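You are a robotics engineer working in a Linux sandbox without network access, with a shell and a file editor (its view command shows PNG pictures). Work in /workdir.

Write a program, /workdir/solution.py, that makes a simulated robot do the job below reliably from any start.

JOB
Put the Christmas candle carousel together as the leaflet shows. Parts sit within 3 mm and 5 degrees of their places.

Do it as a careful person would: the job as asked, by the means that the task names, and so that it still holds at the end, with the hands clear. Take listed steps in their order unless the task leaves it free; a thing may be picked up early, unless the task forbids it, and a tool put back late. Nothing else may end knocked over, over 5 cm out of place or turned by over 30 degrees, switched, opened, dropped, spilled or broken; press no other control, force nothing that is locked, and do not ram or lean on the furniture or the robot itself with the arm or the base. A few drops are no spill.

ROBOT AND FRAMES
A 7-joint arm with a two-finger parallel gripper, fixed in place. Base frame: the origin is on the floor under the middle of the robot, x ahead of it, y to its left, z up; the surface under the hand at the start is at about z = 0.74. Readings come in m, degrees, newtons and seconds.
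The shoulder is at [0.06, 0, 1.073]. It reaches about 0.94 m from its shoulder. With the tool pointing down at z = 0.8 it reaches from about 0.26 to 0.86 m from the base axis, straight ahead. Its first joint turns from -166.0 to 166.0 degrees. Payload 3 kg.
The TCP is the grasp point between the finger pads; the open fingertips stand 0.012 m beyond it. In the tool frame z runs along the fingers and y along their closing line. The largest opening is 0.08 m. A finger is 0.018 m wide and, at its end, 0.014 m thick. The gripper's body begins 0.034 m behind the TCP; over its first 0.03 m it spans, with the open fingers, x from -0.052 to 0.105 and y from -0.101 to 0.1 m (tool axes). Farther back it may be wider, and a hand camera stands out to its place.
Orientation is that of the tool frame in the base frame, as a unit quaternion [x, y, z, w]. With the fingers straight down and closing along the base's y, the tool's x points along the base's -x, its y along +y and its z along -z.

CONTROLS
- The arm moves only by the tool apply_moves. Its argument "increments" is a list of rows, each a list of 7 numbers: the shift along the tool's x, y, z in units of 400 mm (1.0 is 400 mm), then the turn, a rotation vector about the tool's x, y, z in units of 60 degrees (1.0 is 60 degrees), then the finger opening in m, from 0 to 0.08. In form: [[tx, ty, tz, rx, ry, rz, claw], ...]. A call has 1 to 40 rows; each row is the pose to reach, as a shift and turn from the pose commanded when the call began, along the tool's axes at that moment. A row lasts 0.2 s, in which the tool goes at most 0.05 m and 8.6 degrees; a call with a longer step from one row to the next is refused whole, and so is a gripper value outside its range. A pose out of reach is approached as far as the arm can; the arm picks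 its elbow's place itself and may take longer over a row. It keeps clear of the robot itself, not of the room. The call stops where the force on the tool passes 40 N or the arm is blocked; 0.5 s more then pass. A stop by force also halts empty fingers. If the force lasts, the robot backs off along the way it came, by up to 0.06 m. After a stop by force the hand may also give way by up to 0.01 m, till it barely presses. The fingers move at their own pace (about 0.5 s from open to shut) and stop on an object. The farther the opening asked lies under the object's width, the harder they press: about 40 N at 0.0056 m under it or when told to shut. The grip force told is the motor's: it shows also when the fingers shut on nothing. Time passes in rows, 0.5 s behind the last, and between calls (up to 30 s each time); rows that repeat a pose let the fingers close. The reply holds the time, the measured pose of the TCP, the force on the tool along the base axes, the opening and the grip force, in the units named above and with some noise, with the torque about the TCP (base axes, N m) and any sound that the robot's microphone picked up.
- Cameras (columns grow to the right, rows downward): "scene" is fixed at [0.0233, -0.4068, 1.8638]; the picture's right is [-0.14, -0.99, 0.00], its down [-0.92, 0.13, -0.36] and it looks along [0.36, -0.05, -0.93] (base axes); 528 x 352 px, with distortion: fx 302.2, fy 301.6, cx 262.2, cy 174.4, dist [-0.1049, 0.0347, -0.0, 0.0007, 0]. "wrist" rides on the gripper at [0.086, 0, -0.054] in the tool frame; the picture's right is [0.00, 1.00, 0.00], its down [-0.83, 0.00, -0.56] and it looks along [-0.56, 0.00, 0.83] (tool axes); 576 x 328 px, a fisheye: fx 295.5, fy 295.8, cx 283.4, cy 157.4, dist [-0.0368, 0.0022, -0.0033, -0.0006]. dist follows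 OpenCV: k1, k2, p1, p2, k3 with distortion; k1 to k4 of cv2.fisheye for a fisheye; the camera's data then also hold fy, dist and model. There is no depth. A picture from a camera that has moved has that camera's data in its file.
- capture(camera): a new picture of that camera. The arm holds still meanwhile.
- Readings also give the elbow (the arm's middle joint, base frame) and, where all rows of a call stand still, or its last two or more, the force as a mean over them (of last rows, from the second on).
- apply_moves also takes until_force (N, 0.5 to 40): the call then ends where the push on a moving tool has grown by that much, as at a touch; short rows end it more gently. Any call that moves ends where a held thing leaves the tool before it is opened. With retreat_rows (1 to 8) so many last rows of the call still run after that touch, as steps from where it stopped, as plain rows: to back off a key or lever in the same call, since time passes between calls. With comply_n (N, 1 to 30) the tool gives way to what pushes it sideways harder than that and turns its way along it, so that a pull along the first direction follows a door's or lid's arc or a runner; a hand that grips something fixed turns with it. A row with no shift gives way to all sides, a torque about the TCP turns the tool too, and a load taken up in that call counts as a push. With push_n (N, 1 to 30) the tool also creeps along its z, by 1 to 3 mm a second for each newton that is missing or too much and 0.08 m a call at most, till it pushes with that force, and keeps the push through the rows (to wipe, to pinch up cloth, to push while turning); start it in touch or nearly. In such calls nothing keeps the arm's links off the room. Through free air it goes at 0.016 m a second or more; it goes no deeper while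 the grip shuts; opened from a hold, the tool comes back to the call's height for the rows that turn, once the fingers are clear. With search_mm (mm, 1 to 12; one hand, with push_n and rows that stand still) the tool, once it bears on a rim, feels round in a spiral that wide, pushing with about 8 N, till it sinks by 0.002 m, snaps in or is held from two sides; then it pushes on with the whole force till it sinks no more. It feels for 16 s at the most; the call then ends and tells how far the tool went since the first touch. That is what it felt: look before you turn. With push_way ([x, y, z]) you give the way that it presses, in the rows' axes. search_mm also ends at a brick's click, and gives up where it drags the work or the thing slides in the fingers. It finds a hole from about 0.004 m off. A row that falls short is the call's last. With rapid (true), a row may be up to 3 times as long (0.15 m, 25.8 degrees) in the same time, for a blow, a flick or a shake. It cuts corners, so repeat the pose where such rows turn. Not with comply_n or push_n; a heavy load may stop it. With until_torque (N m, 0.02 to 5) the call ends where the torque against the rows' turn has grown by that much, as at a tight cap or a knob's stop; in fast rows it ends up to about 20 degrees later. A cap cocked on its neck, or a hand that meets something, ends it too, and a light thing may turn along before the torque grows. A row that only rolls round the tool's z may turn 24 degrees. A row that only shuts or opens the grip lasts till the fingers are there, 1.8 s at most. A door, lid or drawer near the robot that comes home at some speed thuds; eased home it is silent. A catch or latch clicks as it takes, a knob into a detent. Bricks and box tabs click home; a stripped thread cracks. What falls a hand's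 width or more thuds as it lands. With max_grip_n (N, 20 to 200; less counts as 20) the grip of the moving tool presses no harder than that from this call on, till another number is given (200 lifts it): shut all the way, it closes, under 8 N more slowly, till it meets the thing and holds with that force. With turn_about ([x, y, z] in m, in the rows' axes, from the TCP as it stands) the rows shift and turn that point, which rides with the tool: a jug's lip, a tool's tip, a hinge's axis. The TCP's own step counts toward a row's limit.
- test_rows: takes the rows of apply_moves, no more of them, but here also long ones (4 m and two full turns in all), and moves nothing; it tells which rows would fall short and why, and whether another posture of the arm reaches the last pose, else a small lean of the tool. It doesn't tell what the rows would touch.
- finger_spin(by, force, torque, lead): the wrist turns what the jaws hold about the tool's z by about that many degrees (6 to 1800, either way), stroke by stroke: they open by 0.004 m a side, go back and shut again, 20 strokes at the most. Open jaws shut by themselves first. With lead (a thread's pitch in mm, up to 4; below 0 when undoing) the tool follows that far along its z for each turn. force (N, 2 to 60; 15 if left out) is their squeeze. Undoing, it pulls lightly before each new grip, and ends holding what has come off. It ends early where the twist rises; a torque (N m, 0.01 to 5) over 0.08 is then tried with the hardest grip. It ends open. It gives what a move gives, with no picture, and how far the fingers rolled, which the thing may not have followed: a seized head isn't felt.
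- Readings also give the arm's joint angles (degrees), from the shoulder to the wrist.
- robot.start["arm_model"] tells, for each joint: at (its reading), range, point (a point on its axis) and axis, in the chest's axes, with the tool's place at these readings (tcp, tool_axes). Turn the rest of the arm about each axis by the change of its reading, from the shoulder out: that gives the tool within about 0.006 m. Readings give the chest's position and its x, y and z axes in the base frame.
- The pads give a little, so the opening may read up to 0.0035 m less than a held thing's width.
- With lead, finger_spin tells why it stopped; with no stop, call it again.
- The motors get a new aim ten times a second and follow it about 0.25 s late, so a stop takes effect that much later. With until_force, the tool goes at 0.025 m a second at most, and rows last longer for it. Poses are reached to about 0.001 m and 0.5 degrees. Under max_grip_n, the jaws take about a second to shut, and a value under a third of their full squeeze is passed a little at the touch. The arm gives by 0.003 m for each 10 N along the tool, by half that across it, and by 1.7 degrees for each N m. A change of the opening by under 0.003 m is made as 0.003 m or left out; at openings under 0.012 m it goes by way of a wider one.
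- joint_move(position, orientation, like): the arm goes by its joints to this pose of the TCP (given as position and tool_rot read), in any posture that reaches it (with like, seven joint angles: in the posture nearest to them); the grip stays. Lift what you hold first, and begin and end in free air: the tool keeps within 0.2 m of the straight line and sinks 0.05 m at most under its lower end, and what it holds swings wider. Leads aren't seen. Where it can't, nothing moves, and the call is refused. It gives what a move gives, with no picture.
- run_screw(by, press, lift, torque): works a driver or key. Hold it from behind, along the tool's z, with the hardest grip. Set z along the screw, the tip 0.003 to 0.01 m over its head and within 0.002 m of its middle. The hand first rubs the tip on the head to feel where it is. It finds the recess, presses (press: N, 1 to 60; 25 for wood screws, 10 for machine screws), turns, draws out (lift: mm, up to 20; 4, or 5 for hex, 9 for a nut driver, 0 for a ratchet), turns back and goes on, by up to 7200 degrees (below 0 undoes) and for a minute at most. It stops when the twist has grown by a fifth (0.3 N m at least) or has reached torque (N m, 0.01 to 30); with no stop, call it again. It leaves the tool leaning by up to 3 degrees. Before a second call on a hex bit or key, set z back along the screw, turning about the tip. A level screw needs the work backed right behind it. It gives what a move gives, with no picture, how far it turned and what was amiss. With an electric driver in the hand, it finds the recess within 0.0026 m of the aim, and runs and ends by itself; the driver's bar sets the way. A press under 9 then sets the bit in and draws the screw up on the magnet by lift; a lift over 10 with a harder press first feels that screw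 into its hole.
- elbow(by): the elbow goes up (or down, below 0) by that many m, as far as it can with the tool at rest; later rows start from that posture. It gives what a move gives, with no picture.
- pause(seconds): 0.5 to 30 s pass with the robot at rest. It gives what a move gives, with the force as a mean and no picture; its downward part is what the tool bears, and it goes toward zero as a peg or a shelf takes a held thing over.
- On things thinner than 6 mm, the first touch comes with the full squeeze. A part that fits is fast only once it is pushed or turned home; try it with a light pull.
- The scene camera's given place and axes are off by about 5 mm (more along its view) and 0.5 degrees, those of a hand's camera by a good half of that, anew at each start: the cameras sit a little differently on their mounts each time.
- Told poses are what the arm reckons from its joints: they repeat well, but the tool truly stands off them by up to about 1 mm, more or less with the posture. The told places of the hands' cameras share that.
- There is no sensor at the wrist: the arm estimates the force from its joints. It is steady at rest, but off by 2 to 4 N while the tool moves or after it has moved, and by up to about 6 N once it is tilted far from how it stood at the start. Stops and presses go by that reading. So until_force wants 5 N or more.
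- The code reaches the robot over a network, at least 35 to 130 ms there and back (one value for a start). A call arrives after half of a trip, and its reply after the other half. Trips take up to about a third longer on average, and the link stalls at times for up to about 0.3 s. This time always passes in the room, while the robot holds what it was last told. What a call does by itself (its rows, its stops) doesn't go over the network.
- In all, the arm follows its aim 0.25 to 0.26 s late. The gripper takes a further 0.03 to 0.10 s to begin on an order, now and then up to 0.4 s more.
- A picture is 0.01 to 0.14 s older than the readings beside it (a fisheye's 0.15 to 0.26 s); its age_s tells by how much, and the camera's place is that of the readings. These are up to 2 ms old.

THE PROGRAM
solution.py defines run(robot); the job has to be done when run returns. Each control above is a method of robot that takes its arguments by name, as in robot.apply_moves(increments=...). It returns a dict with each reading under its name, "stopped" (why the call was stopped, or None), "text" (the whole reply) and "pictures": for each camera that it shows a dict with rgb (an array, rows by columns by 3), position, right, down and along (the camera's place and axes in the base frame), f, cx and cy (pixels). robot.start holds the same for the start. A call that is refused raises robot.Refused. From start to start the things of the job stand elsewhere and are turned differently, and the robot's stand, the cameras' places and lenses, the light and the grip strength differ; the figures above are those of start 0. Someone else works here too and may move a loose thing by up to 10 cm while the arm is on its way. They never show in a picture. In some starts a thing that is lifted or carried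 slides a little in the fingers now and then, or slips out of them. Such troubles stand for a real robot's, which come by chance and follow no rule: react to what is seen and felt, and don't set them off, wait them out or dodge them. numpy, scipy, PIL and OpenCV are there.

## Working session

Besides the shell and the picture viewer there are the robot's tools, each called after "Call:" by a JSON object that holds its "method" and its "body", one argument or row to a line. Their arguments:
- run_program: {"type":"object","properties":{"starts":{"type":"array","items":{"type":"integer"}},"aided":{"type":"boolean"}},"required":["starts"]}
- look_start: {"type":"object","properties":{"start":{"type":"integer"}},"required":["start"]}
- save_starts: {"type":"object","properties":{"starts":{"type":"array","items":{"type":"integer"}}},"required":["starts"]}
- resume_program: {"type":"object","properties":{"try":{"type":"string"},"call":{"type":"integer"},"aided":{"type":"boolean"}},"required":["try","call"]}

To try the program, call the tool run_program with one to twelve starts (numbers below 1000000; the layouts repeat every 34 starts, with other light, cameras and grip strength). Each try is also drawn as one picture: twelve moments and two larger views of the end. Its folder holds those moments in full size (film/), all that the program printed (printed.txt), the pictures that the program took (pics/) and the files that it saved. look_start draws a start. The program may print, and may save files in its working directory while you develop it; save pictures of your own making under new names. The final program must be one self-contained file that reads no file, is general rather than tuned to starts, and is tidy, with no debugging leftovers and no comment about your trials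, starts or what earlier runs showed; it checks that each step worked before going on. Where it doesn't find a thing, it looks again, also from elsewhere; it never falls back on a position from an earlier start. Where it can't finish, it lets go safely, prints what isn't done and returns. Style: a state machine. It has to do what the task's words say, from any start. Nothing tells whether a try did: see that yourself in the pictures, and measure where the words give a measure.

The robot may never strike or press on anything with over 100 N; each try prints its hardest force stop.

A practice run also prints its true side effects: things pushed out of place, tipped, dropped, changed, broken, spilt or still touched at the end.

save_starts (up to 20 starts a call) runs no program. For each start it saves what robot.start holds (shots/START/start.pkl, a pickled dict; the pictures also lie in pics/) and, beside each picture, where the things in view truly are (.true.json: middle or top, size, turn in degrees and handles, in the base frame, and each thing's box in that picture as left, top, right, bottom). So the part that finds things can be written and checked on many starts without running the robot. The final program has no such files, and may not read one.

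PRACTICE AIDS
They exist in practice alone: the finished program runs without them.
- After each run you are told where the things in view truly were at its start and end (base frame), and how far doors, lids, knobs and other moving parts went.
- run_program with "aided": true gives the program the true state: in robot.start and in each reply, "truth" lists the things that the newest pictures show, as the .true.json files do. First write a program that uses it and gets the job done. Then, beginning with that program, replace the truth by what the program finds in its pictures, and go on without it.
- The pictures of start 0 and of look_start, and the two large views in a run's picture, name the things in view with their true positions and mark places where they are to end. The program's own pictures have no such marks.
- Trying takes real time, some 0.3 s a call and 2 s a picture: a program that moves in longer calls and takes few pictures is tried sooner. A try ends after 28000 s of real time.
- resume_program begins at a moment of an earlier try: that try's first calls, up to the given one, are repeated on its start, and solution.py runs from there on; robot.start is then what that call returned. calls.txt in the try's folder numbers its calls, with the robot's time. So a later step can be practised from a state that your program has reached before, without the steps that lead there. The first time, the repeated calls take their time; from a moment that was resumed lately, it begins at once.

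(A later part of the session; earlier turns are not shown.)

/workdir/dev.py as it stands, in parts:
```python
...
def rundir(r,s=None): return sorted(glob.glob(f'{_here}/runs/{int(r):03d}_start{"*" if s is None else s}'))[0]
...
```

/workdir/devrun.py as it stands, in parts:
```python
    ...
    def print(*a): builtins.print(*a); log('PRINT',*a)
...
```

```bash
cd /workdir && cat src/f_kit.py; cat tmp/z3.py; wc -l src/*
```

```text
# ---------------------------------------------------------------- the leaflet's steps and the state of the work

@dataclass(eq=False)
class Seat:
    """A part's place: its frame on the carrier, how deep the part goes on, and the angle between the turns it may have."""

    names: tuple
    carrier: str
    frame: np.ndarray
    depth: float
    period: int


STEPS = [[Seat(names, carrier, frame, depth * MM, period) for frame in frames] for names, carrier, frames, depth, period in (
    (("turntable",), "base", ring(0, 1, 0, 22), 52.2, 15),
    (("singer", "snowman"), "turntable", ring(30, 3, 0, 6), 9.4, 15),
    (("post",), "base", ring(62, 4, 0, 18), 15.6, 15),
    (("cross",), "base", ring(0, 1, 0, 123.2), 13.8, 90),
    (("candle",), "base", ring(83, 4, 45, 18), 14.8, 15),
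    (("hub",), "turntable", ring(0, 1, 30, 134.7), 14.3, 15),
    (("vane",), "hub", ring(17.5, 6, 0, 23), 16.1, 360),
)]
CUPS, ROTOR = STEPS[4], {"turntable": STEPS[1], "hub": STEPS[6]}


@functools.cache
def carousel_shape(name):
    """The room that the carousel takes once the parts of this name are on."""
    shape, frames = Shape(5), {"base": np.eye(4)}
    for seat, *_ in STEPS:
        frames[seat.names[0]] = frames[seat.carrier] @ seat.frame
        points = place(frames[seat.names[0]], SHAPES[seat.names[0]].points) / MM
        radius = np.linalg.norm(points[:, :2], axis=1).max()
        shape.lathe(WOOD, [(radius, 0), (radius, points[:, 2].max())])
        if name in seat.names:
            break
    return shape.done()


def turning(point, degrees):
    return turned_about(np.eye(4), point, turn(Z, degrees))


class Bench:
    """What is known of the table: its corners, the things on it, and which of them sit in their seats."""

    def __init__(self, table):
        self.table, self.bodies, self.seated, self.in_hand = table, [], {}, None

    def named(self, *names):
        return [body for body in self.bodies if body.name in names]

    def loose(self, *names):
        return [body for body in self.named(*names) if body not in self.seated.values()]

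    def missing(self):
        counts = {name: count - len(self.named(name)) - (name == self.in_hand) for name, count in COUNTS.items()}
        return {name: count for name, count in counts.items() if count > 0}

    def carrier(self, seat):
        return self.named(seat.carrier)[0]

    def open_seats(self):
        """The empty seats of the first step that is not done."""
        empty = ([seat for seat in step if seat not in self.seated] for step in STEPS)
        empty = ([seat for seat in step if seat not in self.seated] for n, step in enumerate(STEPS) if n not in SKIP) #dev
        return next(filter(None, empty), [])

    def stack(self, body):
        """The body and all that sits on it."""
        return [body] + [rider for seat, part in self.seated.items() if seat.carrier == body.name for rider in self.stack(part)]

    def move(self, body, motion):
        for rider in self.stack(body):
            rider.pose = motion @ rider.pose

    def follow(self, views, body, motions):
        self.move(body, best_move(views_of(body, views, 2) or views[-1:], self.stack(body), self.bodies, motions))

    def unseat(self, body):
        riders = self.stack(body)
        self.seated = {seat: part for seat, part in self.seated.items() if part not in riders}

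    def sits(self, body, seat, leeway=1.0):
        offset = inverse(self.carrier(seat).pose @ seat.frame) @ body.pose
        askew = abs(wrap(heading(offset[:3, 0]), seat.period)) if seat.period >= 90 else 0
        return np.linalg.norm(offset[:3, 3]) < 3 * MM * leeway and max(askew, angle(offset[:3, 2], Z)) < 5 * leeway

    def refit(self, views, body, expected, slack, least):
        """Fits a body near a pose and moves what sits on it along; tells whether it is there."""
        known = body.pose
        self.move(body, expected @ inverse(known))
        body.expect(expected, slack)
        quality = refit(views, body, self.bodies, min(0.62, 1.8 * least))
        fitted, body.pose = body.pose, expected
        self.move(body, (fitted if quality > least else known) @ inverse(expected))
        log("locate", body.name, (place(fitted, body.shape.centre) - place(known, body.shape.centre)) / MM, np.degrees(spin_of(fitted @ inverse(known))), quality)
        return quality > least

    def locate(self, views, body):
        """Fits a body that should be near its known pose; tells whether it is there."""
        if body in self.seated.values():
            return self.locate_rotor(views, body)
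        slack = (3, 3, 0.05 if body.name == "candle" else 1, 0.05, 0.05, 4 if body.name in PERIODS else 0.01)
        if body.pose[2, 2] < 0.996 or body.name == "vane":
            slack = (3, 3, 1.5, 4, 3, 3)
        found = self.refit(views, body, settled(body), slack, FOUND if self.stack(body) == [body] else LADEN)
        if body.name == "vane":
            choose_side(views, body, self.bodies)
        if body.name == "candle" and body.pose[2, 2] < 0.9:
            choose_end(views, body, self.bodies)
        return found

    def locate_rotor(self, views, body):
        """Finds how far the turntable or the hub has turned. The turntable lies in the shade, so the base tells where it is."""
        base = self.named("base")[0]
        period = PERIODS[body.name] if len({seat in self.seated for seat in ROTOR[body.name]}) == 1 else 360
        if body.name == "turntable" and not self.locate(views, base):
            return False
        slack, least = ((1.5, 1.5, 0.7, 0.2, 0.2), LADEN) if body.name == "hub" else ((0.1, 0.1, 0.1, 0.03, 0.03), SHADED)
        centred = base.pose @ pose(local(base.pose, body.position) * Z, turn(Z, heading(base.pose[:3, :3].T @ body.pose[:3, 0])))
        self.move(body, centred @ inverse(body.pose))
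        turns = sorted(range(-period // 2, period // 2, 6), key=abs)
        self.follow(views, body, [turning(body.position, degrees) for degrees in turns])
        guesses, best, most = [centred, body.pose][:1 + (apart(centred, body.pose)[1] > 1)], centred, 0.0
        for expected, play in itertools.product(guesses, (4, 0.7)):
            if self.refit(views, body, expected, (*slack, play), least):
                met = sum(evidence(views, rider, self.bodies)[0] for rider in self.stack(body))
                if met > 1.05 * most:
                    best, most = body.pose, met
        self.move(body, best @ inverse(body.pose))
        log("ROTOR", body.name, apart(centred, best)[1]) if apart(centred, best)[1] > 3 else 0
        return most > 0

    def confirm(self, views, seat):
        """Tells whether a part plainly sits in its seat; if it plainly does not, it counts as loose from now on."""
        body = self.seated[seat]
        home = body.pose
        body.expect(home, (0.5, 0.5, 0.5, 0.3, 0.3, 1))
        usual = refit(views, body, self.bodies, tries=1)
        body.expect(home, (1, 1, 4, 3, 3, 3), home)
        quality = refit(views, body, self.bodies, 0.6)
        leeway = max(1, min(np.linalg.norm(view.eye - body.centre) for view in views) / 0.15)
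        astray = quality > max(0.6, usual + 0.2) and not self.sits(body, seat, leeway)
        log("confirm", body.name, (inverse(home) @ body.pose)[:3, 3] / MM, np.degrees(spin_of(inverse(home) @ body.pose)), usual, quality, astray)
        if not astray:
            body.pose = home
        if astray or usual < 0.3 and is_gone(views, body, self.bodies):
            log("UNSEAT", body.name)
            self.unseat(body)
        return seat in self.seated and max(usual, quality) > 0.55

    def seek_in_seats(self, views):
        """Looks for missing parts in the seats that count as empty."""
        for seat in itertools.chain(*STEPS):
            for name in seat.names:
                if name in self.missing() and seat not in self.seated and self.named(seat.carrier):
                    slack = (1, 1, 3, 2, 2, 15 if name in ROTOR else 2)
                    body = Body(name, SHAPES[name], self.carrier(seat).pose @ seat.frame, slack)
                    if refit(views, body, self.bodies, 0.6) > 0.6:
                        log("INSEAT", name, body.centre)
                        self.bodies.append(body)

    def seek(self, views):
        """Looks for all that is missing: as it was laid out, then also on the table's very rim, then as it may have fallen."""
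        for rim, kinds in ((0.015, [RESTS]), (-0.01, [RESTS, FALLS])):
            search = Search(views, self.bodies, self.table, rim) if self.missing() else None
            for rests in kinds:
                for name, count in self.missing().items():
                    if name in rests:
                        self.bodies += search.find(name, count, rests[name])

    def review(self, views):
        """Follows what has moved, and seeks what is no longer where it was."""
        for base in self.named("base"):
            if views_of(base, views) and not self.locate(views, base):
                for reach in (0.125, 0.025):
                    self.follow(views, base, [pose((*shift, 0)) for shift in pixel_grid((-5, -5), (6, 6), 1) * reach / 5])
                self.follow(views, base, [turning(base.position, degrees) for degrees in range(-45, 45, 5)])
                self.locate(views, base)
        for body in self.named(*ROTOR):
            if body in self.seated.values() and views_of(body, views):
                self.locate(views, body)
        done = sum(all(seat in self.seated for seat in step) for step in STEPS[:-1])
        for seat in itertools.chain(*STEPS[max(0, done - 1):]):
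            if seat in self.seated and views_of(self.seated[seat], views):
                self.confirm(views, seat)
        for body in self.loose(*set(SHAPES) - {"base"}):
            met, expected = evidence(views, body, self.bodies)
            if met < FOUND * (expected - 30) and not self.locate(views, body) and is_gone(views, body, self.bodies):
                log("GONE", body.name, body.centre)
                self.bodies.remove(body)
        log("missing", self.missing()) if self.missing() else 0
        self.seek_in_seats(views)
        self.seek(views)
        for seat in itertools.chain(*STEPS):
            for body in self.loose(*seat.names):
                if seat not in self.seated and self.named(seat.carrier) and self.sits(body, seat):
                    self.seated[seat] = body


import sys; sys.path.insert(0,'/workdir')
from dev import *
ims=[]; d=rundir(int(sys.argv[1]),int(sys.argv[2]))
for k in map(int,sys.argv[3:]):
    f=f'{d}/pics/{k:03d}_wrist.png'; p=loadpic(f); print(k,np.round(p['position'],4))
    im=cv2.imread(f)[108:328,215:355]; im=cv2.resize(im,None,fx=2.3,fy=2.3,interpolation=cv2.INTER_CUBIC); cv2.putText(im,str(k),(5,20),0,0.7,(0,255,255),2); ims.append(im)
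sheet(ims,5)
   100 src/a_head.py
   152 src/b_shape.py
   101 src/c_parts.py
   134 src/d_view.py
   175 src/e_fit.py
   236 src/f_find.py
   201 src/f_kit.py
   170 src/g_arm.py
   415 src/h_plan.py
   425 src/i_job.py
  2109 total
```

```bash
cd /workdir && cat src/h_plan.py
```

```text
# ---------------------------------------------------------------- planning

# The tool's pose in the part's frame and the part's width between the fingers, both before and after they shut, and a price.
Grip = namedtuple("Grip", "before after span width cost")
# A part's pose in a seat or, with no seat, on the table.
Goal = namedtuple("Goal", "seat pose cost")
Plan = namedtuple("Plan", "cost part grip pick_joints seat goal goal_joints")
PLAY, STANDOFF, ARM_RADIUS = 10 * MM, 60 * MM, 70 * MM


def skin(xs, ys, zs, spacing):
    """Points on the faces of a box; sizes in mm."""
    grid = np.stack(np.meshgrid(*(np.linspace(a, b, 2 + int(abs(b - a) / spacing)) for a, b in (xs, ys, zs))), -1)
    outer = np.ones(grid.shape[:3], bool)
    outer[1:-1, 1:-1, 1:-1] = False
    return grid[outer] * MM


FINGER_POINTS = np.vstack([skin((-9, 9), (0, 14), (-10, 12), 6), skin((-10, 10), (6, 20), (-20, -14), 7),
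                           skin((-10, 10), (10, 27), (-34, -25), 7)])
HAND_POINTS = np.vstack([skin((-21, 21), (-101, 101), (-60, -34), 9), skin((-31, 31), (-102, 102), (-100, -68), 12),
                         skin((-52, -20), (-16, 16), (-82, -46), 9), skin((72, 106), (-15, 15), (-90, -53), 9),
                         skin((30, 72), (-15, 15), (-100, -78), 12), skin((-44, 44), (-90, 44), (-210, -106), 14)])
BALL_POINTS = unit(skin((-1, 1), (-1, 1), (-1, 1), 1.5))
SIGHT = np.linspace(0.2, 0.9, 12)[:, None]


def grips(spot, width, cost, azimuths=range(0, 360, 15), leans=(0, 15, -15, 30, -30, 45),
          frames=(np.eye(4),), rolls=(0,), pitch=0):
    """Grips at a spot (mm) in each frame.

    `rolls` are angles about its x axis that the shutting fingers put right; the table then tips the part by `pitch`."""
    result = []
    for frame, azimuth, lean, roll in itertools.product(frames, azimuths, leans, rolls):
        tool = pose(turn(Z, azimuth) @ spot * MM, hand_axes(azimuth, lean))
        askew = pose(axes=turn(X, roll) @ turn(Y, pitch * (abs(roll) > 10)))
        price = cost + (lean / 35) ** 2 + (roll / 16) ** 2
        result.append(Grip(frame @ askew @ tool, frame @ tool, width * MM, width * MM, price))
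    return result


def lying_grips(name, *stations):
    """Grips, as low as the table allows, for a round part that lies with its x axis downward.

    A station is a height on the part (negative: reached from the foot) and the width there, both in mm, and a price."""
    rest, result = resting(SHAPES[name], *FALLS[name][0]), []
    for height, width, price in stations:
        for azimuth, leans in ((0, (35, 45, 55, 70, 90, 115)), (180, (-55, -65, -90, -115))):
            for grip in grips((0, 0, height), width, price, (azimuth,), leans, [pose() if height > 0 else UPENDED]):
                rise = TABLE + 1.8 * MM - place(rest @ grip.before, FINGER_POINTS)[:, 2].min()
                tool = shifted(grip.before, rise * rest[2, :3])
                result.append(grip._replace(before=tool, after=tool))
    return result


BLOCK, TAB = pose((22 * MM, 0, 6.8 * MM)), pose((0, 0, -16 * MM), turn(X, 180))
FLANKS = [BLOCK @ pose(axes=turn(X, roll)) for roll in (90, -90)]
FLAT_TABS = [pose((0, 0, -13 * MM), turn(X, roll) @ turn(Z, 90)) for roll in (90, -90)]
ROOT, WAIST = BLADE @ pose((15.6 * MM, 0, -2.1 * MM), turn(Y, -6)), BLADE @ pose((63 * MM, 0, 0), turn(X, 13))
GRIPS = {
    "turntable": grips((0, 0, 122), 16, 0),
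    "singer": grips((0, 0, 46), 16, 0, leans=(0, 20, 35, 40, 45)),
    "snowman": grips((0, 0, 41), 17.6, 0, leans=(0, 20, 35, 40, 45)),
    "post": grips((0, 0, 97), 17.6, 0),
    "cross": grips((0, 0, 14), 13, 0, (0,), (0,), ring(38, 4)) + grips((0, 0, 16), 13, 1.5, (0, 180), (0, 15, -15), ring(38, 4)),
    "candle": grips((0, 0, 55), 13.6, 0),
    "hub": grips((0, 0, 17), 53.8, 0),
    "vane": [grip for height in (7, 9) for grip in grips((0, 0, height), 11.6, (height - 7) / 4, (0,), (0, 10, -10), (BLOCK,),
                                                         (0, 7, -7, 14, -14, 19, 25, 30), 3.5)],
}

# All grips, with those that serve only to lay a part down elsewhere.
ALL_GRIPS = GRIPS | {
    "turntable": GRIPS["turntable"] + grips((0, 0, 75), 16, 1, (0, 15, -15), (50, 56, 62, 106)),
    "singer": GRIPS["singer"] + grips((0, 0, 46), 16, 1, leans=(-15, -30))
    + lying_grips("singer", (16.5, 24, 1), (-4, 24, 3), (48, 16, 22)),
    "snowman": GRIPS["snowman"] + grips((0, 0, 41), 17.6, 1, leans=(-15, -30))
    + lying_grips("snowman", (19, 24, 1), (-5, 24, 3), (41, 17.6, 9)),
    "post": GRIPS["post"] + lying_grips("post", (97, 17.6, 1), (-10, 19.6, 3)),
    "candle": GRIPS["candle"] + lying_grips("candle", (58, 13.6, 1), (-8, 13.6, 3)),
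    "hub": GRIPS["hub"] + grips((0, 0, 22), 53.8, 1, leans=(35, -55))
    + grips((0, 0, -1), 53.8, 1, (0, 180), (35, -55), (UPENDED,)),
    "vane": GRIPS["vane"] + grips((0, 0, 8), 11.6, 0.5, (0, 180), (0, 10, -10, 22, -22, 34, -34), (BLOCK,), (0, 10, -10, 20, 30))
    + grips((0, 0, 7), 13.2, 0.5, (0, 180), (0, 15, -15), FLANKS, (0, 14, -14))
    + grips((0, 0, 9), 13.2, 1, (0, 180), (25, -25, 40, -40, 55), FLANKS)
    + grips((0, 0, 10), 11.6, 0.5, (0, 180), (0, 22, -22, 34, -34, 50), (BLOCK @ UPENDED,), (8,))
    + grips((0, 0, 14.4), 39.9, 1, (90, 270), (0,), (ROOT,))
    + grips((0, 0, 16.9), 39.9, 2, (90, 270), (20, -20, 38, -38), (ROOT,))
    + grips((0, 0, 0), 9.6, 0.5, (90, 270), (0, 20, -20, 40, 55, 62, 68), (TAB,))
    + grips((0, 0, 10.7), 9.6, 1.5, (0, 180), (0,), FLAT_TABS, (11, -11)),
}

# Grips that only draw a vane along the table: they flank its blade where it narrows, or pinch it where it stands on edge.
LOOSE_GRIPS = [grip for height in range(5, 11) for grip in grips(
    (0, 0, height), 30.5, height / 2, (0, 180), (0, 18, -18, 30, -30, 40, -40, 50), (WAIST, WAIST @ pose(axes=turn(X, 150))))]
LOOSE_GRIPS += [grip._replace(span=16 * MM) for roll in (90, -90) for grip in grips(
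    (0, 0, 12), 2, 4, (0, 180), (0, 25, -25, 45), (BLADE @ pose(82 * MM * X, turn(X, roll - 25)),))]

# The rests in which a part may be let go on the table, with prices; a figure that leans a little rights itself.
RELEASES = {name: {(0, 0, 0): 0, falls[0]: 20} for name, falls in FALLS.items()}
RELEASES |= {name: RELEASES[name] | {(0, 13, 0): 2} for name in ("singer", "snowman")} | {
    "vane": {(-25, 12, 1): 0, (-18, 12, 1): 0.3, (-50, 12, 1): 1, (-8, 10, 1): 1.5, (20, 12, 1): 2, (38, 14, 1): 3,
             (-70, 17, 1): 2, (-82, 19, 1): 3.5, (-90, 12, 1): 6, (89, -11, 1): 20, (172, 0, 1): 20, (180, 0, 1): 20},
}


class Relief:
    """The heights of all that stands on the table, grown sideways by each of several margins."""

    CELL, MARGINS, COSTS = 2 * MM, np.array([2, 4, 8, 20]) * MM, np.array([np.inf, 3.0, 1.0, 0.25, 0.0])

    def __init__(self, bodies, table):
        self.corner = table.min(0) - 0.05
        self.size = ((table.max(0) + 0.05 - self.corner) / self.CELL).astype(int)
        heights = np.full(self.size, TABLE, np.float32)
        edges = [place(body.pose, body.shape.points) for body in bodies]
        self.edges = KDTree(np.vstack([np.zeros((0, 3)), *edges]))
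        for body, points in zip(bodies, edges):
            low, high = np.transpose(self.cells(np.array([points.min(0), points.max(0)])))
            cells, eye = pixel_grid(low, high + 1, 1), body.centre + 100 * Z
            rays = unit(np.insert(self.corner + cells * self.CELL, 2, TABLE, 1) - eye)
            heights[tuple(cells.T)] = np.maximum(heights[tuple(cells.T)], eye[2] + rays[:, 2] * cast([body], eye, rays)[0])
        self.maps = [cv2.dilate(heights, cv2.getStructuringElement(cv2.MORPH_ELLIPSE, (2 * round(margin / self.CELL) + 1,) * 2))
                     for margin in self.MARGINS]

    def cells(self, points):
        cells = np.clip((points[..., :2] - self.corner) / self.CELL + 0.5, 0, self.size - 1).astype(int)
        return cells[..., 0], cells[..., 1]

    def cost(self, points, headroom=1.0):
        """The price of each set of points for coming near things; `headroom` is the share of a margin needed above them."""
        cells = self.cells(points)
        return self.COSTS[sum((points[..., 2] - heights[cells]).min(-1) > max(MM, headroom * margin)
                              for heights, margin in zip(self.maps, self.MARGINS))]

    def arm_cost(self, kinematics, joints):
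        """Like cost, for a chain of balls round the wrist and forearm; slim things count by their distance from the centres."""
        _, points, axes = kinematics.forward(joints)
        elbow, wrist = points[:, 3], points[:, 5]
        centres = np.stack([points[:, 6] - 0.1 * axes[:, 6], wrist + 0.065 * axes[:, 5], wrist - 0.065 * axes[:, 5],
                            *(wrist + share * (elbow - wrist) for share in (0, 0.15, 0.3, 0.5, 0.7))], 1)
        gaps = self.edges.query(centres, distance_upper_bound=2 * ARM_RADIUS)[0].min(1) - ARM_RADIUS
        return np.maximum(self.COSTS[np.searchsorted(self.MARGINS, gaps)],
                          self.cost((centres[:, :, None] + ARM_RADIUS * BALL_POINTS).reshape(len(joints), -1, 3)))


def placed(tools, points):
    return points @ tools[:, :3, :3].transpose(0, 2, 1) + tools[:, None, :3, 3]


def finger_points(openings):
    finger = FINGER_POINTS + np.reshape(openings, (-1, 1, 1)) / 2 * Y
    return np.concatenate([finger, finger * (1, -1, 1)], 1)


def clearance(body, point):
    """How far a body is from a point, seen from above."""
    return np.linalg.norm((place(body.pose, body.shape.points) - point)[:, :2], axis=1).min()


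def stand_off(tool):
    """The pose from which the open fingers slide down along their pads to this one."""
    return shifted(tool, STANDOFF * unit(Z - tool[2, 1] * tool[:3, 1]))


class Planner:
    """Chooses parts, grips, seats and ways so that the arm is at ease and keeps clear of things."""

    SPIN_COST, DETOUR_COST, HIGH_COST = 1.0, 3.5, 5.0
    ELBOW_ROOM, BASE_REACH = 0.25, (0.425, 0.712)

    def __init__(self, kinematics, bench):
        self.kinematics, self.bench = kinematics, bench
        self.mishaps = []

    def relief(self, without=(), extra=()):
        return Relief([body for body in (*self.bench.bodies, *extra) if body not in without], self.bench.table)

    def rate(self, relief, tools, openings):
        """The price of each tool pose, and the posture in which the arm stands off from it."""
        _, first, back = np.unique(np.round(tools.reshape(-1, 16) + 0.1234567, 4), axis=0, return_index=True, return_inverse=True)
        tools, openings = tools[first], openings[first]
        costs, joints = np.full(len(tools), np.inf), np.zeros((len(tools), 7))
        for part in np.array_split(np.flatnonzero(tools[:, 2, 2] < -0.3), 1 + len(tools) // 300):
            costs[part] = (relief.cost(placed(tools[part], finger_points(openings[part])), 0)
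                           + relief.cost(placed(tools[part], HAND_POINTS), 0.5))
        free = np.flatnonzero(np.isfinite(costs))
        if len(free):
            low, low_strain = self.kinematics.postures(tools[free])
            above = np.array([stand_off(tool) for tool in tools[free]])
            joints[free], strain = self.kinematics.solve(above, low, 16)
            strain = np.maximum(strain, low_strain)
            costs[free] += strain + np.maximum(0, strain - 3) ** 2 + relief.arm_cost(self.kinematics, low)
            costs[free[np.isinf(relief.cost(placed(above, HAND_POINTS), 0.5))]] = np.inf
        return (costs + self.wariness(tools))[back], joints[back]

    def wariness(self, tools):
        """A price on poses like those at which things have gone wrong again and again."""
        repeats = sum(np.exp(-np.sum(((tools - mishap) / (0.5, 0.5, 0.5, 0.15)) ** 2, (1, 2))) for mishap in self.mishaps)
        return 2 * np.maximum(0, repeats - 0.7)

    def rate_picks(self, part, choices, without=(), extra=()):
        """Like rate, for grips on a part that lies on the table; the camera should see the part on the way."""
        before, after, spans, _, prices = map(np.array, zip(*choices))
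        relief, tools = self.relief([part, *without], extra), settled(part) @ before
        costs, joints = self.rate(relief, tools, spans + PLAY)
        if part.pose[2, 2] > 0.95:
            # A vane that stands in a slot jams there if the fingers roll it.
            costs[np.abs(before - after).max((1, 2)) > 0.01] = np.inf
        sight = placed(tools, SIGHT * (0.086, 0, -0.054)) + SIGHT * STANDOFF * Z
        return costs + prices + 3 * (relief.cost(sight) > 1), joints

    def rate_goals(self, goals, choices, without):
        """Like rate, for each goal and each grip."""
        _, after, _, widths, _ = map(np.array, zip(*choices))
        tools = np.concatenate([goal.pose @ after for goal in goals])
        costs, joints = self.rate(self.relief(without), tools, np.tile(widths + PLAY, len(goals)))
        return costs.reshape(len(goals), -1) + [[goal.cost] for goal in goals], joints

    def best(self, parts, goals, choices):
        """The cheapest plan to bring one of some like parts to one of the goals."""
        goal_costs, goal_joints = self.rate_goals(goals, choices, parts if len(parts) == 1 else ())
        plans = []
        for part in parts:
            pick_costs, pick_joints = self.rate_picks(part, choices) if part in self.bench.bodies else (0.0, [None])
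            costs = goal_costs + pick_costs
            goal, grip = np.unravel_index(costs.argmin(), costs.shape)
            plans.append(Plan(costs.min(), part, choices[grip], pick_joints[grip], *goals[goal][:2], goal_joints[costs.argmin()]))
        return cheapest(plans)

    def turn_costs(self, name, frame, seats):
        """For each seat of the turntable or hub, and each 15 degrees of its turn: how much dearer it is to fill than at best."""
        riders = [rider for body in self.bench.named(name) for rider in self.bench.stack(body)]
        relief = self.relief(riders, [Body(name, SHAPES[name], frame)])
        first = ROTOR[name][0]
        _, after, _, widths, prices = map(np.array, zip(*GRIPS[first.names[-1]]))
        tools = np.concatenate([frame @ turned @ first.frame @ after for turned in ring(0, 24)])
        costs = np.minimum(20, (self.rate(relief, tools, np.tile(widths + PLAY, 24))[0].reshape(24, -1) + prices).min(1))
        return np.array([np.roll(costs, -round(heading(seat.frame[:3, 0]) / 15)) for seat in seats]) - costs.min()

    def spin_for(self, seats):
        """By how many degrees to turn the turntable so that a figure's seat is easy to reach."""
        costs = self.turn_costs("turntable", self.bench.carrier(seats[0]).pose, seats)
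        turns = wrap(15.0 * np.arange(24))
        best = np.argmin(np.minimum(costs, self.SPIN_COST).sum(0) + np.abs(turns) / 2000)
        return turns[best] if costs[:, 0].min() > self.SPIN_COST else 0.0

    def base_shift(self):
        """The roomiest shift that brings all candle cups of the base within easy reach; zero if there is no need."""
        base = self.bench.named("base")[0]
        inward = (self.kinematics.shoulder - base.position) * (1, 1, 0)
        excess = np.linalg.norm(inward) - np.clip(np.linalg.norm(inward), *self.BASE_REACH)
        if excess == 0 or all(seat in self.bench.seated for seat in CUPS):
            return np.zeros(3)
        fixed = self.bench.named("leaflet", "vane rack", "post rack")
        shifts = [(excess + 0.012 * np.sign(excess)) * (unit(inward) + side * np.cross(Z, unit(inward)))
                  for side in (0, 0.25, -0.25, 0.5, -0.5)]
        return max(shifts, key=lambda shift: min([0.125] + [clearance(body, base.position + shift) for body in fixed]))

    def seat_goals(self, seats):
        name, carrier = seats[0].names[0], self.bench.carrier(seats[0])
        turns = ring(0, 360 // seats[0].period)
        costs = np.zeros(len(turns))
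        if name in ROTOR:
            later = self.turn_costs(name, carrier.pose @ seats[0].frame, ROTOR[name])
            costs = np.minimum(later, self.SPIN_COST if name == "turntable" else np.inf).sum(0)
        return [Goal(seat, carrier.pose @ seat.frame @ turned, cost)
                for seat in seats for turned, cost in zip(turns, costs - costs.min())]

    def table_goals(self, part, shunned=()):
        """Poses for a part at the roomiest spot in easy reach, well away from the carousel and from some more points."""
        table = self.bench.table
        spots = np.insert(pixel_grid(table.min(0), table.max(0), 0.02), 2, TABLE, 1)
        for site in (self.bench.named("base")[0].position + self.base_shift(), *shunned):
            spots = spots[np.linalg.norm(spots - site, axis=1) > self.ELBOW_ROOM + 0.02]
        others = np.vstack([place(body.pose, body.shape.points[::9]) for body in self.bench.bodies if body is not part])
        room = np.minimum(KDTree(others[:, :2]).query(spots[:, :2])[0], inset(table, spots))
        reach = np.linalg.norm((spots - self.kinematics.shoulder)[:, :2], axis=1)
        way = np.linalg.norm(spots - part.centre, axis=1)
        spot = spots[np.argmax(np.minimum(room, 0.13) - 1.5 * (reach - 0.5) ** 2 - 0.03 * way)]
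        frames = [(turned @ resting(part.shape, *rest), cost)
                  for turned in ring(0, 12) for rest, cost in RELEASES.get(part.name, {(0, 0, 0): 0.0}).items()]
        return [Goal(None, shifted(frame, (spot - place(frame, part.shape.centre)) * (1, 1, 0)), cost) for frame, cost in frames]

    def pick_costs(self, part, without=(), extra=()):
        return self.rate_picks(part, ALL_GRIPS[part.name], without, extra)[0]

    def lay_aside(self, part, choices=None, shunned=()):
        choices = choices or ALL_GRIPS[part.name]
        handy = [choices[number] for number in np.argsort(self.rate_picks(part, choices)[0])[:20]]
        return self.best([part], self.table_goals(part, shunned), handy)

    def skewed_grips(self, part):
        """Grips turned about the vertical, so that the shutting fingers swing the part round, best into free room."""
        relief, frame = self.relief([part]), settled(part)
        outline = part.shape.outline(frame[2, :3])[0]
        for grip, degrees in itertools.product(ALL_GRIPS[part.name], (18, -18, 36, -36, 54, -54)):
            before = turned_about(grip.before, grip.before[:3, 3], turn(frame[2, :3], degrees))
            x, y, z = local(before, outline).T
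            flanks = np.append(y[(np.abs(x) < 10 * MM) & (z < 13 * MM)], (-grip.width / 2, grip.width / 2))
            before = before @ pose((flanks.min() + flanks.max()) / 2 * Y)
            crowding = min(8, relief.cost(place(frame @ before @ inverse(grip.after), outline) + 4 * MM * Z, 0))
            if 10 * MM < grip.width and np.ptp(flanks) + PLAY < 0.08:
                yield grip._replace(before=before, span=np.ptp(flanks), cost=grip.cost + crowding + (degrees / 16) ** 2)

    def remedies(self, part):
        """Plans for a part that is hard to grip: to draw it nearer, grip it askew or lay aside what keeps the hand from it."""
        hindering = sorted(self.bench.loose(*GRIPS), key=lambda other: np.linalg.norm(other.centre - part.centre))[1:9]
        least = self.pick_costs(part, hindering).min()
        if part.name == "vane" and least > self.HIGH_COST:
            drawn = shifted(settled(part), 0.07 * unit(part.pose[:3, 0] * (1, 1, 0)))
            yield self.best([part], [Goal(None, drawn, 0.0)], LOOSE_GRIPS)
        if np.isinf(least):
            yield self.lay_aside(part, list(self.skewed_grips(part)))
        for other in hindering[::-1]:
            rest = [body for body in hindering if body is not other]
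            if self.pick_costs(part, rest).min() <= least + 3.5:
                hindering = rest
        for other in hindering:
            yield self.lay_aside(other, shunned=[part.centre])

    def detour(self, part):
        """The first step toward a handier place for a part."""
        plan = self.lay_aside(part)
        if plan.cost > self.HIGH_COST:
            plan = cheapest([plan] + [other._replace(cost=other.cost + self.HIGH_COST) for other in self.remedies(part)])
        return plan._replace(cost=plan.cost + self.DETOUR_COST)

    def fill(self, seats, names):
        """The plan for the next of these seats; a part that cannot go straight there makes a detour."""
        goals, parts = self.seat_goals(seats), self.bench.loose(*names)
        plan = cheapest(self.best(self.bench.loose(name), goals, GRIPS[name]) for name in names)
        if plan.cost < self.HIGH_COST:
            return plan
        seat_cost, detour = self.rate_goals(goals, GRIPS[plan.part.name], parts)[0].min(), cheapest(map(self.detour, parts))
        return detour if detour.cost + seat_cost < plan.cost else plan

    def crowded(self, part):
        """Whether a part lies in the base's way, or will be too near the carousel to be gripped when its turn comes."""
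        shift = self.base_shift()
        carousel = Body("carousel", carousel_shape(part.name), shifted(self.bench.named("base")[0].pose, shift))
        if np.linalg.norm(part.centre - carousel.position) > self.ELBOW_ROOM:
            return False
        return (shift.any() and clearance(part, carousel.position) < 0.115
                or self.pick_costs(part, extra=[carousel]).min() > self.pick_costs(part).min() + 3
                or np.isinf(self.pick_costs(part, self.bench.loose(*GRIPS)).min()))

    def way_out(self, tool, load, opening):
        """The roomiest level shift that takes a held part out from under other things; zero if nothing is above it."""
        relief, points = self.relief(), place(tool, np.vstack([load, finger_points(opening)[0, ::2], HAND_POINTS[::5]]))
        best, most = np.zeros(3), -np.inf
        if np.isfinite(relief.cost(points[:len(load)])):
            return best
        for bearing in range(0, 360, 15):
            shifts = np.arange(0.005, 0.15, 0.005)[:, None, None] * toward(bearing)
            for last in np.flatnonzero(relief.cost(points + shifts) < 1)[:1]:
                swept = np.vstack(points + shifts[:last + 1])
                room = min(body.shape.distance(local(body.pose, swept))[0].min() for body in self.bench.bodies) - 0.1 * MM * last
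                if room > most:
                    best, most = shifts[last, 0], room
        log("WAYOUT", best / MM, most / MM)
        return best

    def ladder(self, relief, points, tool, joints):
        """Poses with postures that lead straight up from a tool pose or, if that strains the arm, toward its middle reach."""
        shoulder, rungs = self.kinematics.shoulder, [(tool, joints)]
        easings = np.array(list(itertools.product((0, 0.015, 0.035), (0, 0.25))))
        while tool[2, 3] < TABLE + 0.42:
            outward = (tool[:3, 3] - 0.2 * tool[:3, 2] - shoulder) * (1, 1, 0)
            aside, upright = unit(0.48 * unit(outward) - outward), spin_of(swing(tool[:3, 2], -Z))
            tools = np.array([pose(tool[:3, 3] + 0.04 * Z + shift * aside, spin(share * upright) @ tool[:3, :3])
                              for shift, share in easings])
            postures, strain = self.kinematics.solve(tools, [joints] * len(tools), 12)
            costs = strain + easings @ (30, 2)
            costs[1:] += 4 * relief.cost(placed(tools[1:], points) - 0.02 * Z)
            costs[np.abs(postures - joints).max(1) > 30] = np.inf
            if np.isinf(costs.min()):
                break
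            tool, joints = tools[costs.argmin()], postures[costs.argmin()]
            rungs.append((tool, joints))
        return rungs

    def raised(self, tool, joints):
        """A posture with the hand drawn in and high above the table, at the bearing of a tool pose."""
        bearing = heading(tool[:3, 3] - self.kinematics.shoulder)
        return np.clip(bearing - joints[2], -155, 155), -12, joints[2], 113, 0, 77, joints[6]

    def route(self, start, end, load, floor):
        """Poses up from the start, poses with postures between which the joints swing clear, and poses down to the end."""
        relief, points = self.relief(), np.vstack([HAND_POINTS, finger_points(0.08)[0], finger_points(0.02)[0], load])
        ladders = [self.ladder(relief, points, *start), self.ladder(relief, points, *end)]
        best, least = None, np.inf
        for detour, height in itertools.product((False, True), np.arange(floor, TABLE + 0.46, 0.04)):
            up, down = (rungs[:1 + sum(tool[2, 3] < height for tool, _ in rungs)] for rungs in ladders)
            stops = [up[-1], down[-1]]
            if detour:
                high = [self.raised(*stop) for stop in stops]
                stops[1:1] = zip(self.kinematics.forward(high)[0], np.array(high))
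            path = np.vstack([np.linspace(first[1], second[1], 40) for first, second in zip(stops, stops[1:])])
            nearness = relief.cost(placed(self.kinematics.forward(path)[0], points), 2).max()
            cost = 4 * nearness + 0.3 * relief.arm_cost(self.kinematics, path).max() + 0.5 * detour + height - floor
            if cost < least:
                best, least = ([tool for tool, _ in up], stops, [tool for tool, _ in down[::-1]]), cost
            if cost < 0.5:
                break
        if least > 5:
            raise Trouble("the arm finds no clear way")
        log("route", least, len(best[1])) if least > 0.5 else 0
        return best


def cheapest(plans):
    return min(plans, key=lambda plan: plan.cost)
```

```bash
cd /workdir && d=$(python3 -c "
from dev import *
print(rundir(38,197))"); echo $d; ls $d/pics | grep png | sed 's/_wrist.png//' | awk '$1>=610 && $1<=730' | tr '\n' ' '; cat $d/printed.txt | head -30
```

```text
/workdir/runs/038_start197
611 618 622 627 631 634 641 648 652 656 662 665 670 673 678 681 687 690 695 698 706 712 715 723 727 align: the candle is slipping out
release: the vane does not plainly sit
choose: there is no way to handle the vane
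choose: there is no way to handle the vane
choose: there is no way to handle the vane
choose: there is no way to handle the vane
choose: there is no way to handle the vane
choose: there is no way to handle the vane
choose: there is no way to handle the vane
choose: there is no way to handle the vane
choose: there is no way to handle the vane
Not done: 1 x vane on the hub
```

```bash
cd /workdir && python3 tmp/z3.py 38 197 622 627 634 652 656 662 665 690 698 706
```

```text
622 [0.0715 0.4093 0.817 ]
627 [0.0693 0.4099 0.8668]
634 [0.4736 0.333  0.9962]
652 [-0.059   0.7131  0.8442]
656 [-0.0588  0.7126  0.8943]
662 [0.4022 0.3704 1.0621]
665 [0.4024 0.367  1.0292]
690 [0.401  0.3681 1.027 ]
698 [0.4024 0.3657 1.0269]
706 [0.402  0.3654 1.0552]
```

View /workdir/tmp/a.png

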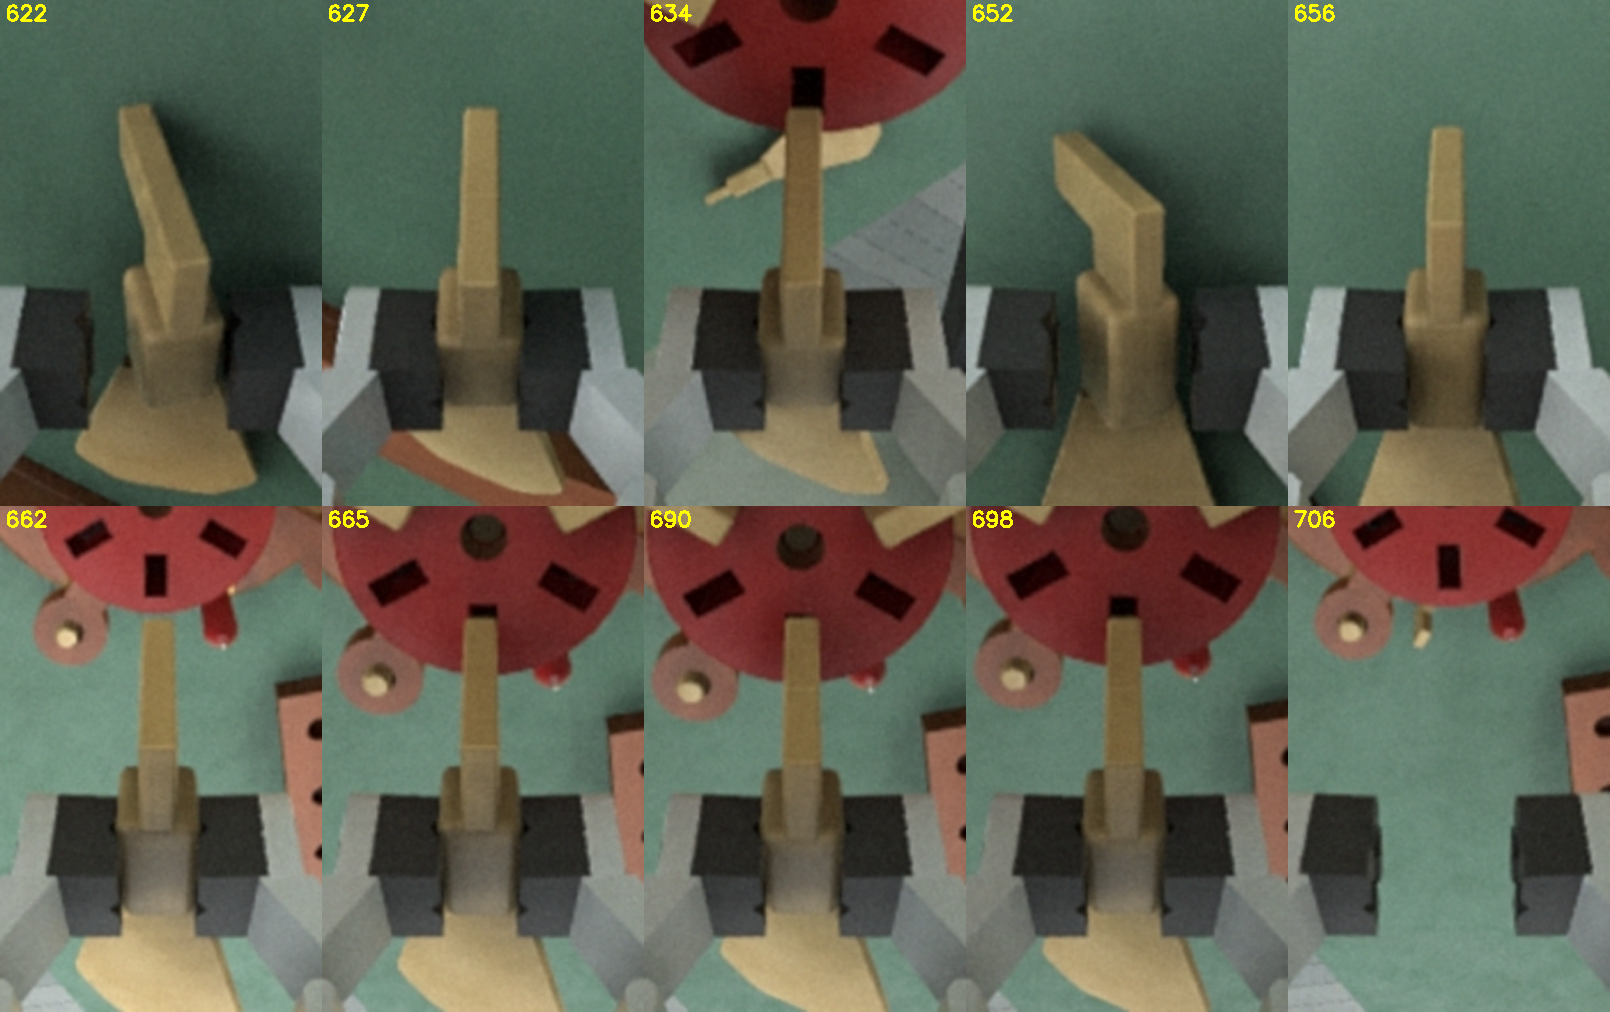

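```bash
cd /workdir && sed -n 1,3p runs/038_start197/calls.txt | cut -c1-300; ls runs/038_start197; cat dev.py | head -120
```

```text
1 0.9 s apply_moves
2 3.5 s joint_move
3 4.5 s pause
calls.txt
film
film.png
pics
printed.txt
solution.py
"""dev helpers: load the source modules into one namespace"""
import glob,os,json,sys,pickle,re,time
_here=os.path.dirname(os.path.abspath(__file__))
for _f in sorted(glob.glob(_here+'/src/[a-y]_*.py')): exec(compile(open(_f).read(),_f,'exec'))
np.set_printoptions(precision=4,suppress=True,linewidth=170)
def loadpic(path):
    p=json.load(open(path[:-4]+'.json')); p['rgb']=cv2.imread(path)[:,:,::-1].copy(); return p
def shot(s): return pickle.load(open(f'{_here}/shots/{s}/start.pkl','rb'))
def draw(view,bodies,scale=3,crop=None,others=(),reach=3,size=None):
    pts=[];
    for b in bodies:
        o=[x for x in list(bodies)+list(others) if x is not b]
        e=match_edges(view,b,o,reach); pts.append((view.project(place(b.pose,e.points)),e.found))
    allp=np.vstack([p for p,_ in pts]+[np.zeros((0,2))])
    if crop=='auto' and len(allp):
        lo=allp.min(0)-8; hi=allp.max(0)+8; c=(lo+hi)/2; r=(hi-lo).max()/2; lo=c-r; scale=size/(2*r); wh=(size,size)
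    elif crop=='auto': lo=np.zeros(2); scale=size/view.size[0]; wh=(size,size)
    elif crop is None: lo=np.zeros(2); wh=tuple((view.size*scale).astype(int))
    else: lo=np.array(crop[:2],float); wh=(int((crop[2]-crop[0])*scale),int((crop[3]-crop[1])*scale))
    im=cv2.warpAffine(np.ascontiguousarray(view.rgb[:,:,::-1]).astype('u1'),np.array([[scale,0,-lo[0]*scale],[0,scale,-lo[1]*scale]]),wh,flags=cv2.INTER_CUBIC)
    for p,f in pts:
        for q,w in zip((p-lo)*scale,f):
            cv2.circle(im,tuple((q*16).astype(int)),16 if scale>1.6 else 4,(255,255,0) if w>0.3 else (255,0,255),-1,cv2.LINE_AA,4)
    return im
def sheet(ims,cols,path='/workdir/tmp/a.png'):
    h=max(i.shape[0] for i in ims); w=max(i.shape[1] for i in ims)
    ims=[np.pad(i,((0,h-i.shape[0]),(0,w-i.shape[1]),(0,0))) for i in ims]
    while len(ims)%cols: ims.append(ims[0]*0)
    cv2.imwrite(path,np.vstack([np.hstack(ims[i:i+cols]) for i in range(0,len(ims),cols)]))
def rundir(r,s=None): return sorted(glob.glob(f'{_here}/runs/{int(r):03d}_start{"*" if s is None else s}'))[0]
def starts_of(r): return sorted(int(d.split('start')[-1]) for d in glob.glob(f'{_here}/runs/{int(r):03d}_start*'))
def readlog(r,s=None):
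    out=[]; f=open(rundir(r,s)+'/log.pkl','rb')
    while True:
        try: out.append(pickle.load(f))
        except Exception: return out
NOMINAL = pose((0.0862,0,-0.0546), turn(Y,-34.22) @ turn(Z,90))
def runviews(r,s=None,mount=NOMINAL):
    d=rundir(r,s); files=sorted(glob.glob(d+'/pics/*_wrist.png'),key=lambda f:int(os.path.basename(f).split('_')[0])); out=[]; last=None
    for it in readlog(r,s):
        rep=it[2]
        if isinstance(rep,dict) and 'position' in rep: last=rep
        if isinstance(rep,dict) and rep.get('pictures',{}).get('wrist') is not None:
            p=dict(rep['pictures']['wrist']); p['rgb']=cv2.imread(files[len(out)])[:,:,::-1]
            T=pose(last['position'],Rotation.from_quat(last['tool_rot']).as_matrix())
            v=View(p,T@mount,T,last['width']); v.call=it[3] if len(it)>3 else 0; out.append(v)
    return out
exec(open(_here+'/devtail.py').read())
def jobat(r,s,call,name=''):
    """the job as it was at the last state that began at or before that call"""
    f=[x for x in sorted(glob.glob(rundir(r,s)+f'/states/*{name}.pkl'),key=lambda x:(os.path.basename(x)[:4],os.path.getmtime(x))) if int(os.path.basename(x)[:4])<=call][-1]
    class R: start=pickle.load(open(rundir(r,s)+'/states/start.pk','rb'))
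    j=Job(R); unpack(j,pickle.load(open(f,'rb'))); j.file=f; return j
@functools.cache
def _caps(r,s):
    files=sorted(glob.glob(rundir(r,s)+'/pics/*_wrist.png'),key=lambda f:int(os.path.basename(f).split('_')[0])); out={}
    for it in readlog(r,s):
        rep=it[2]
        if isinstance(rep,dict) and 'position' in rep: last=rep
        if isinstance(rep,dict) and rep.get('pictures',{}).get('wrist') is not None and len(out)<len(files): out[it[3]]=(files[len(out)],rep['pictures']['wrist'],last)
    return out
def viewat(r,s,call,j):
    f,p,last=_caps(r,s)[call]; T=toolof(last)
    v=View(dict(p,rgb=cv2.imread(f)[:,:,::-1]),T@j.mount,T,last['width'],1.5,j.bench.table); v.call=call
    if j.held is not None: v.hand.append(Body(j.plan.part.name,j.plan.part.shape,T@j.held))
    return v
def toolof(r): return pose(r['position'],Rotation.from_quat(r['tool_rot']).as_matrix())
caps=_caps
```

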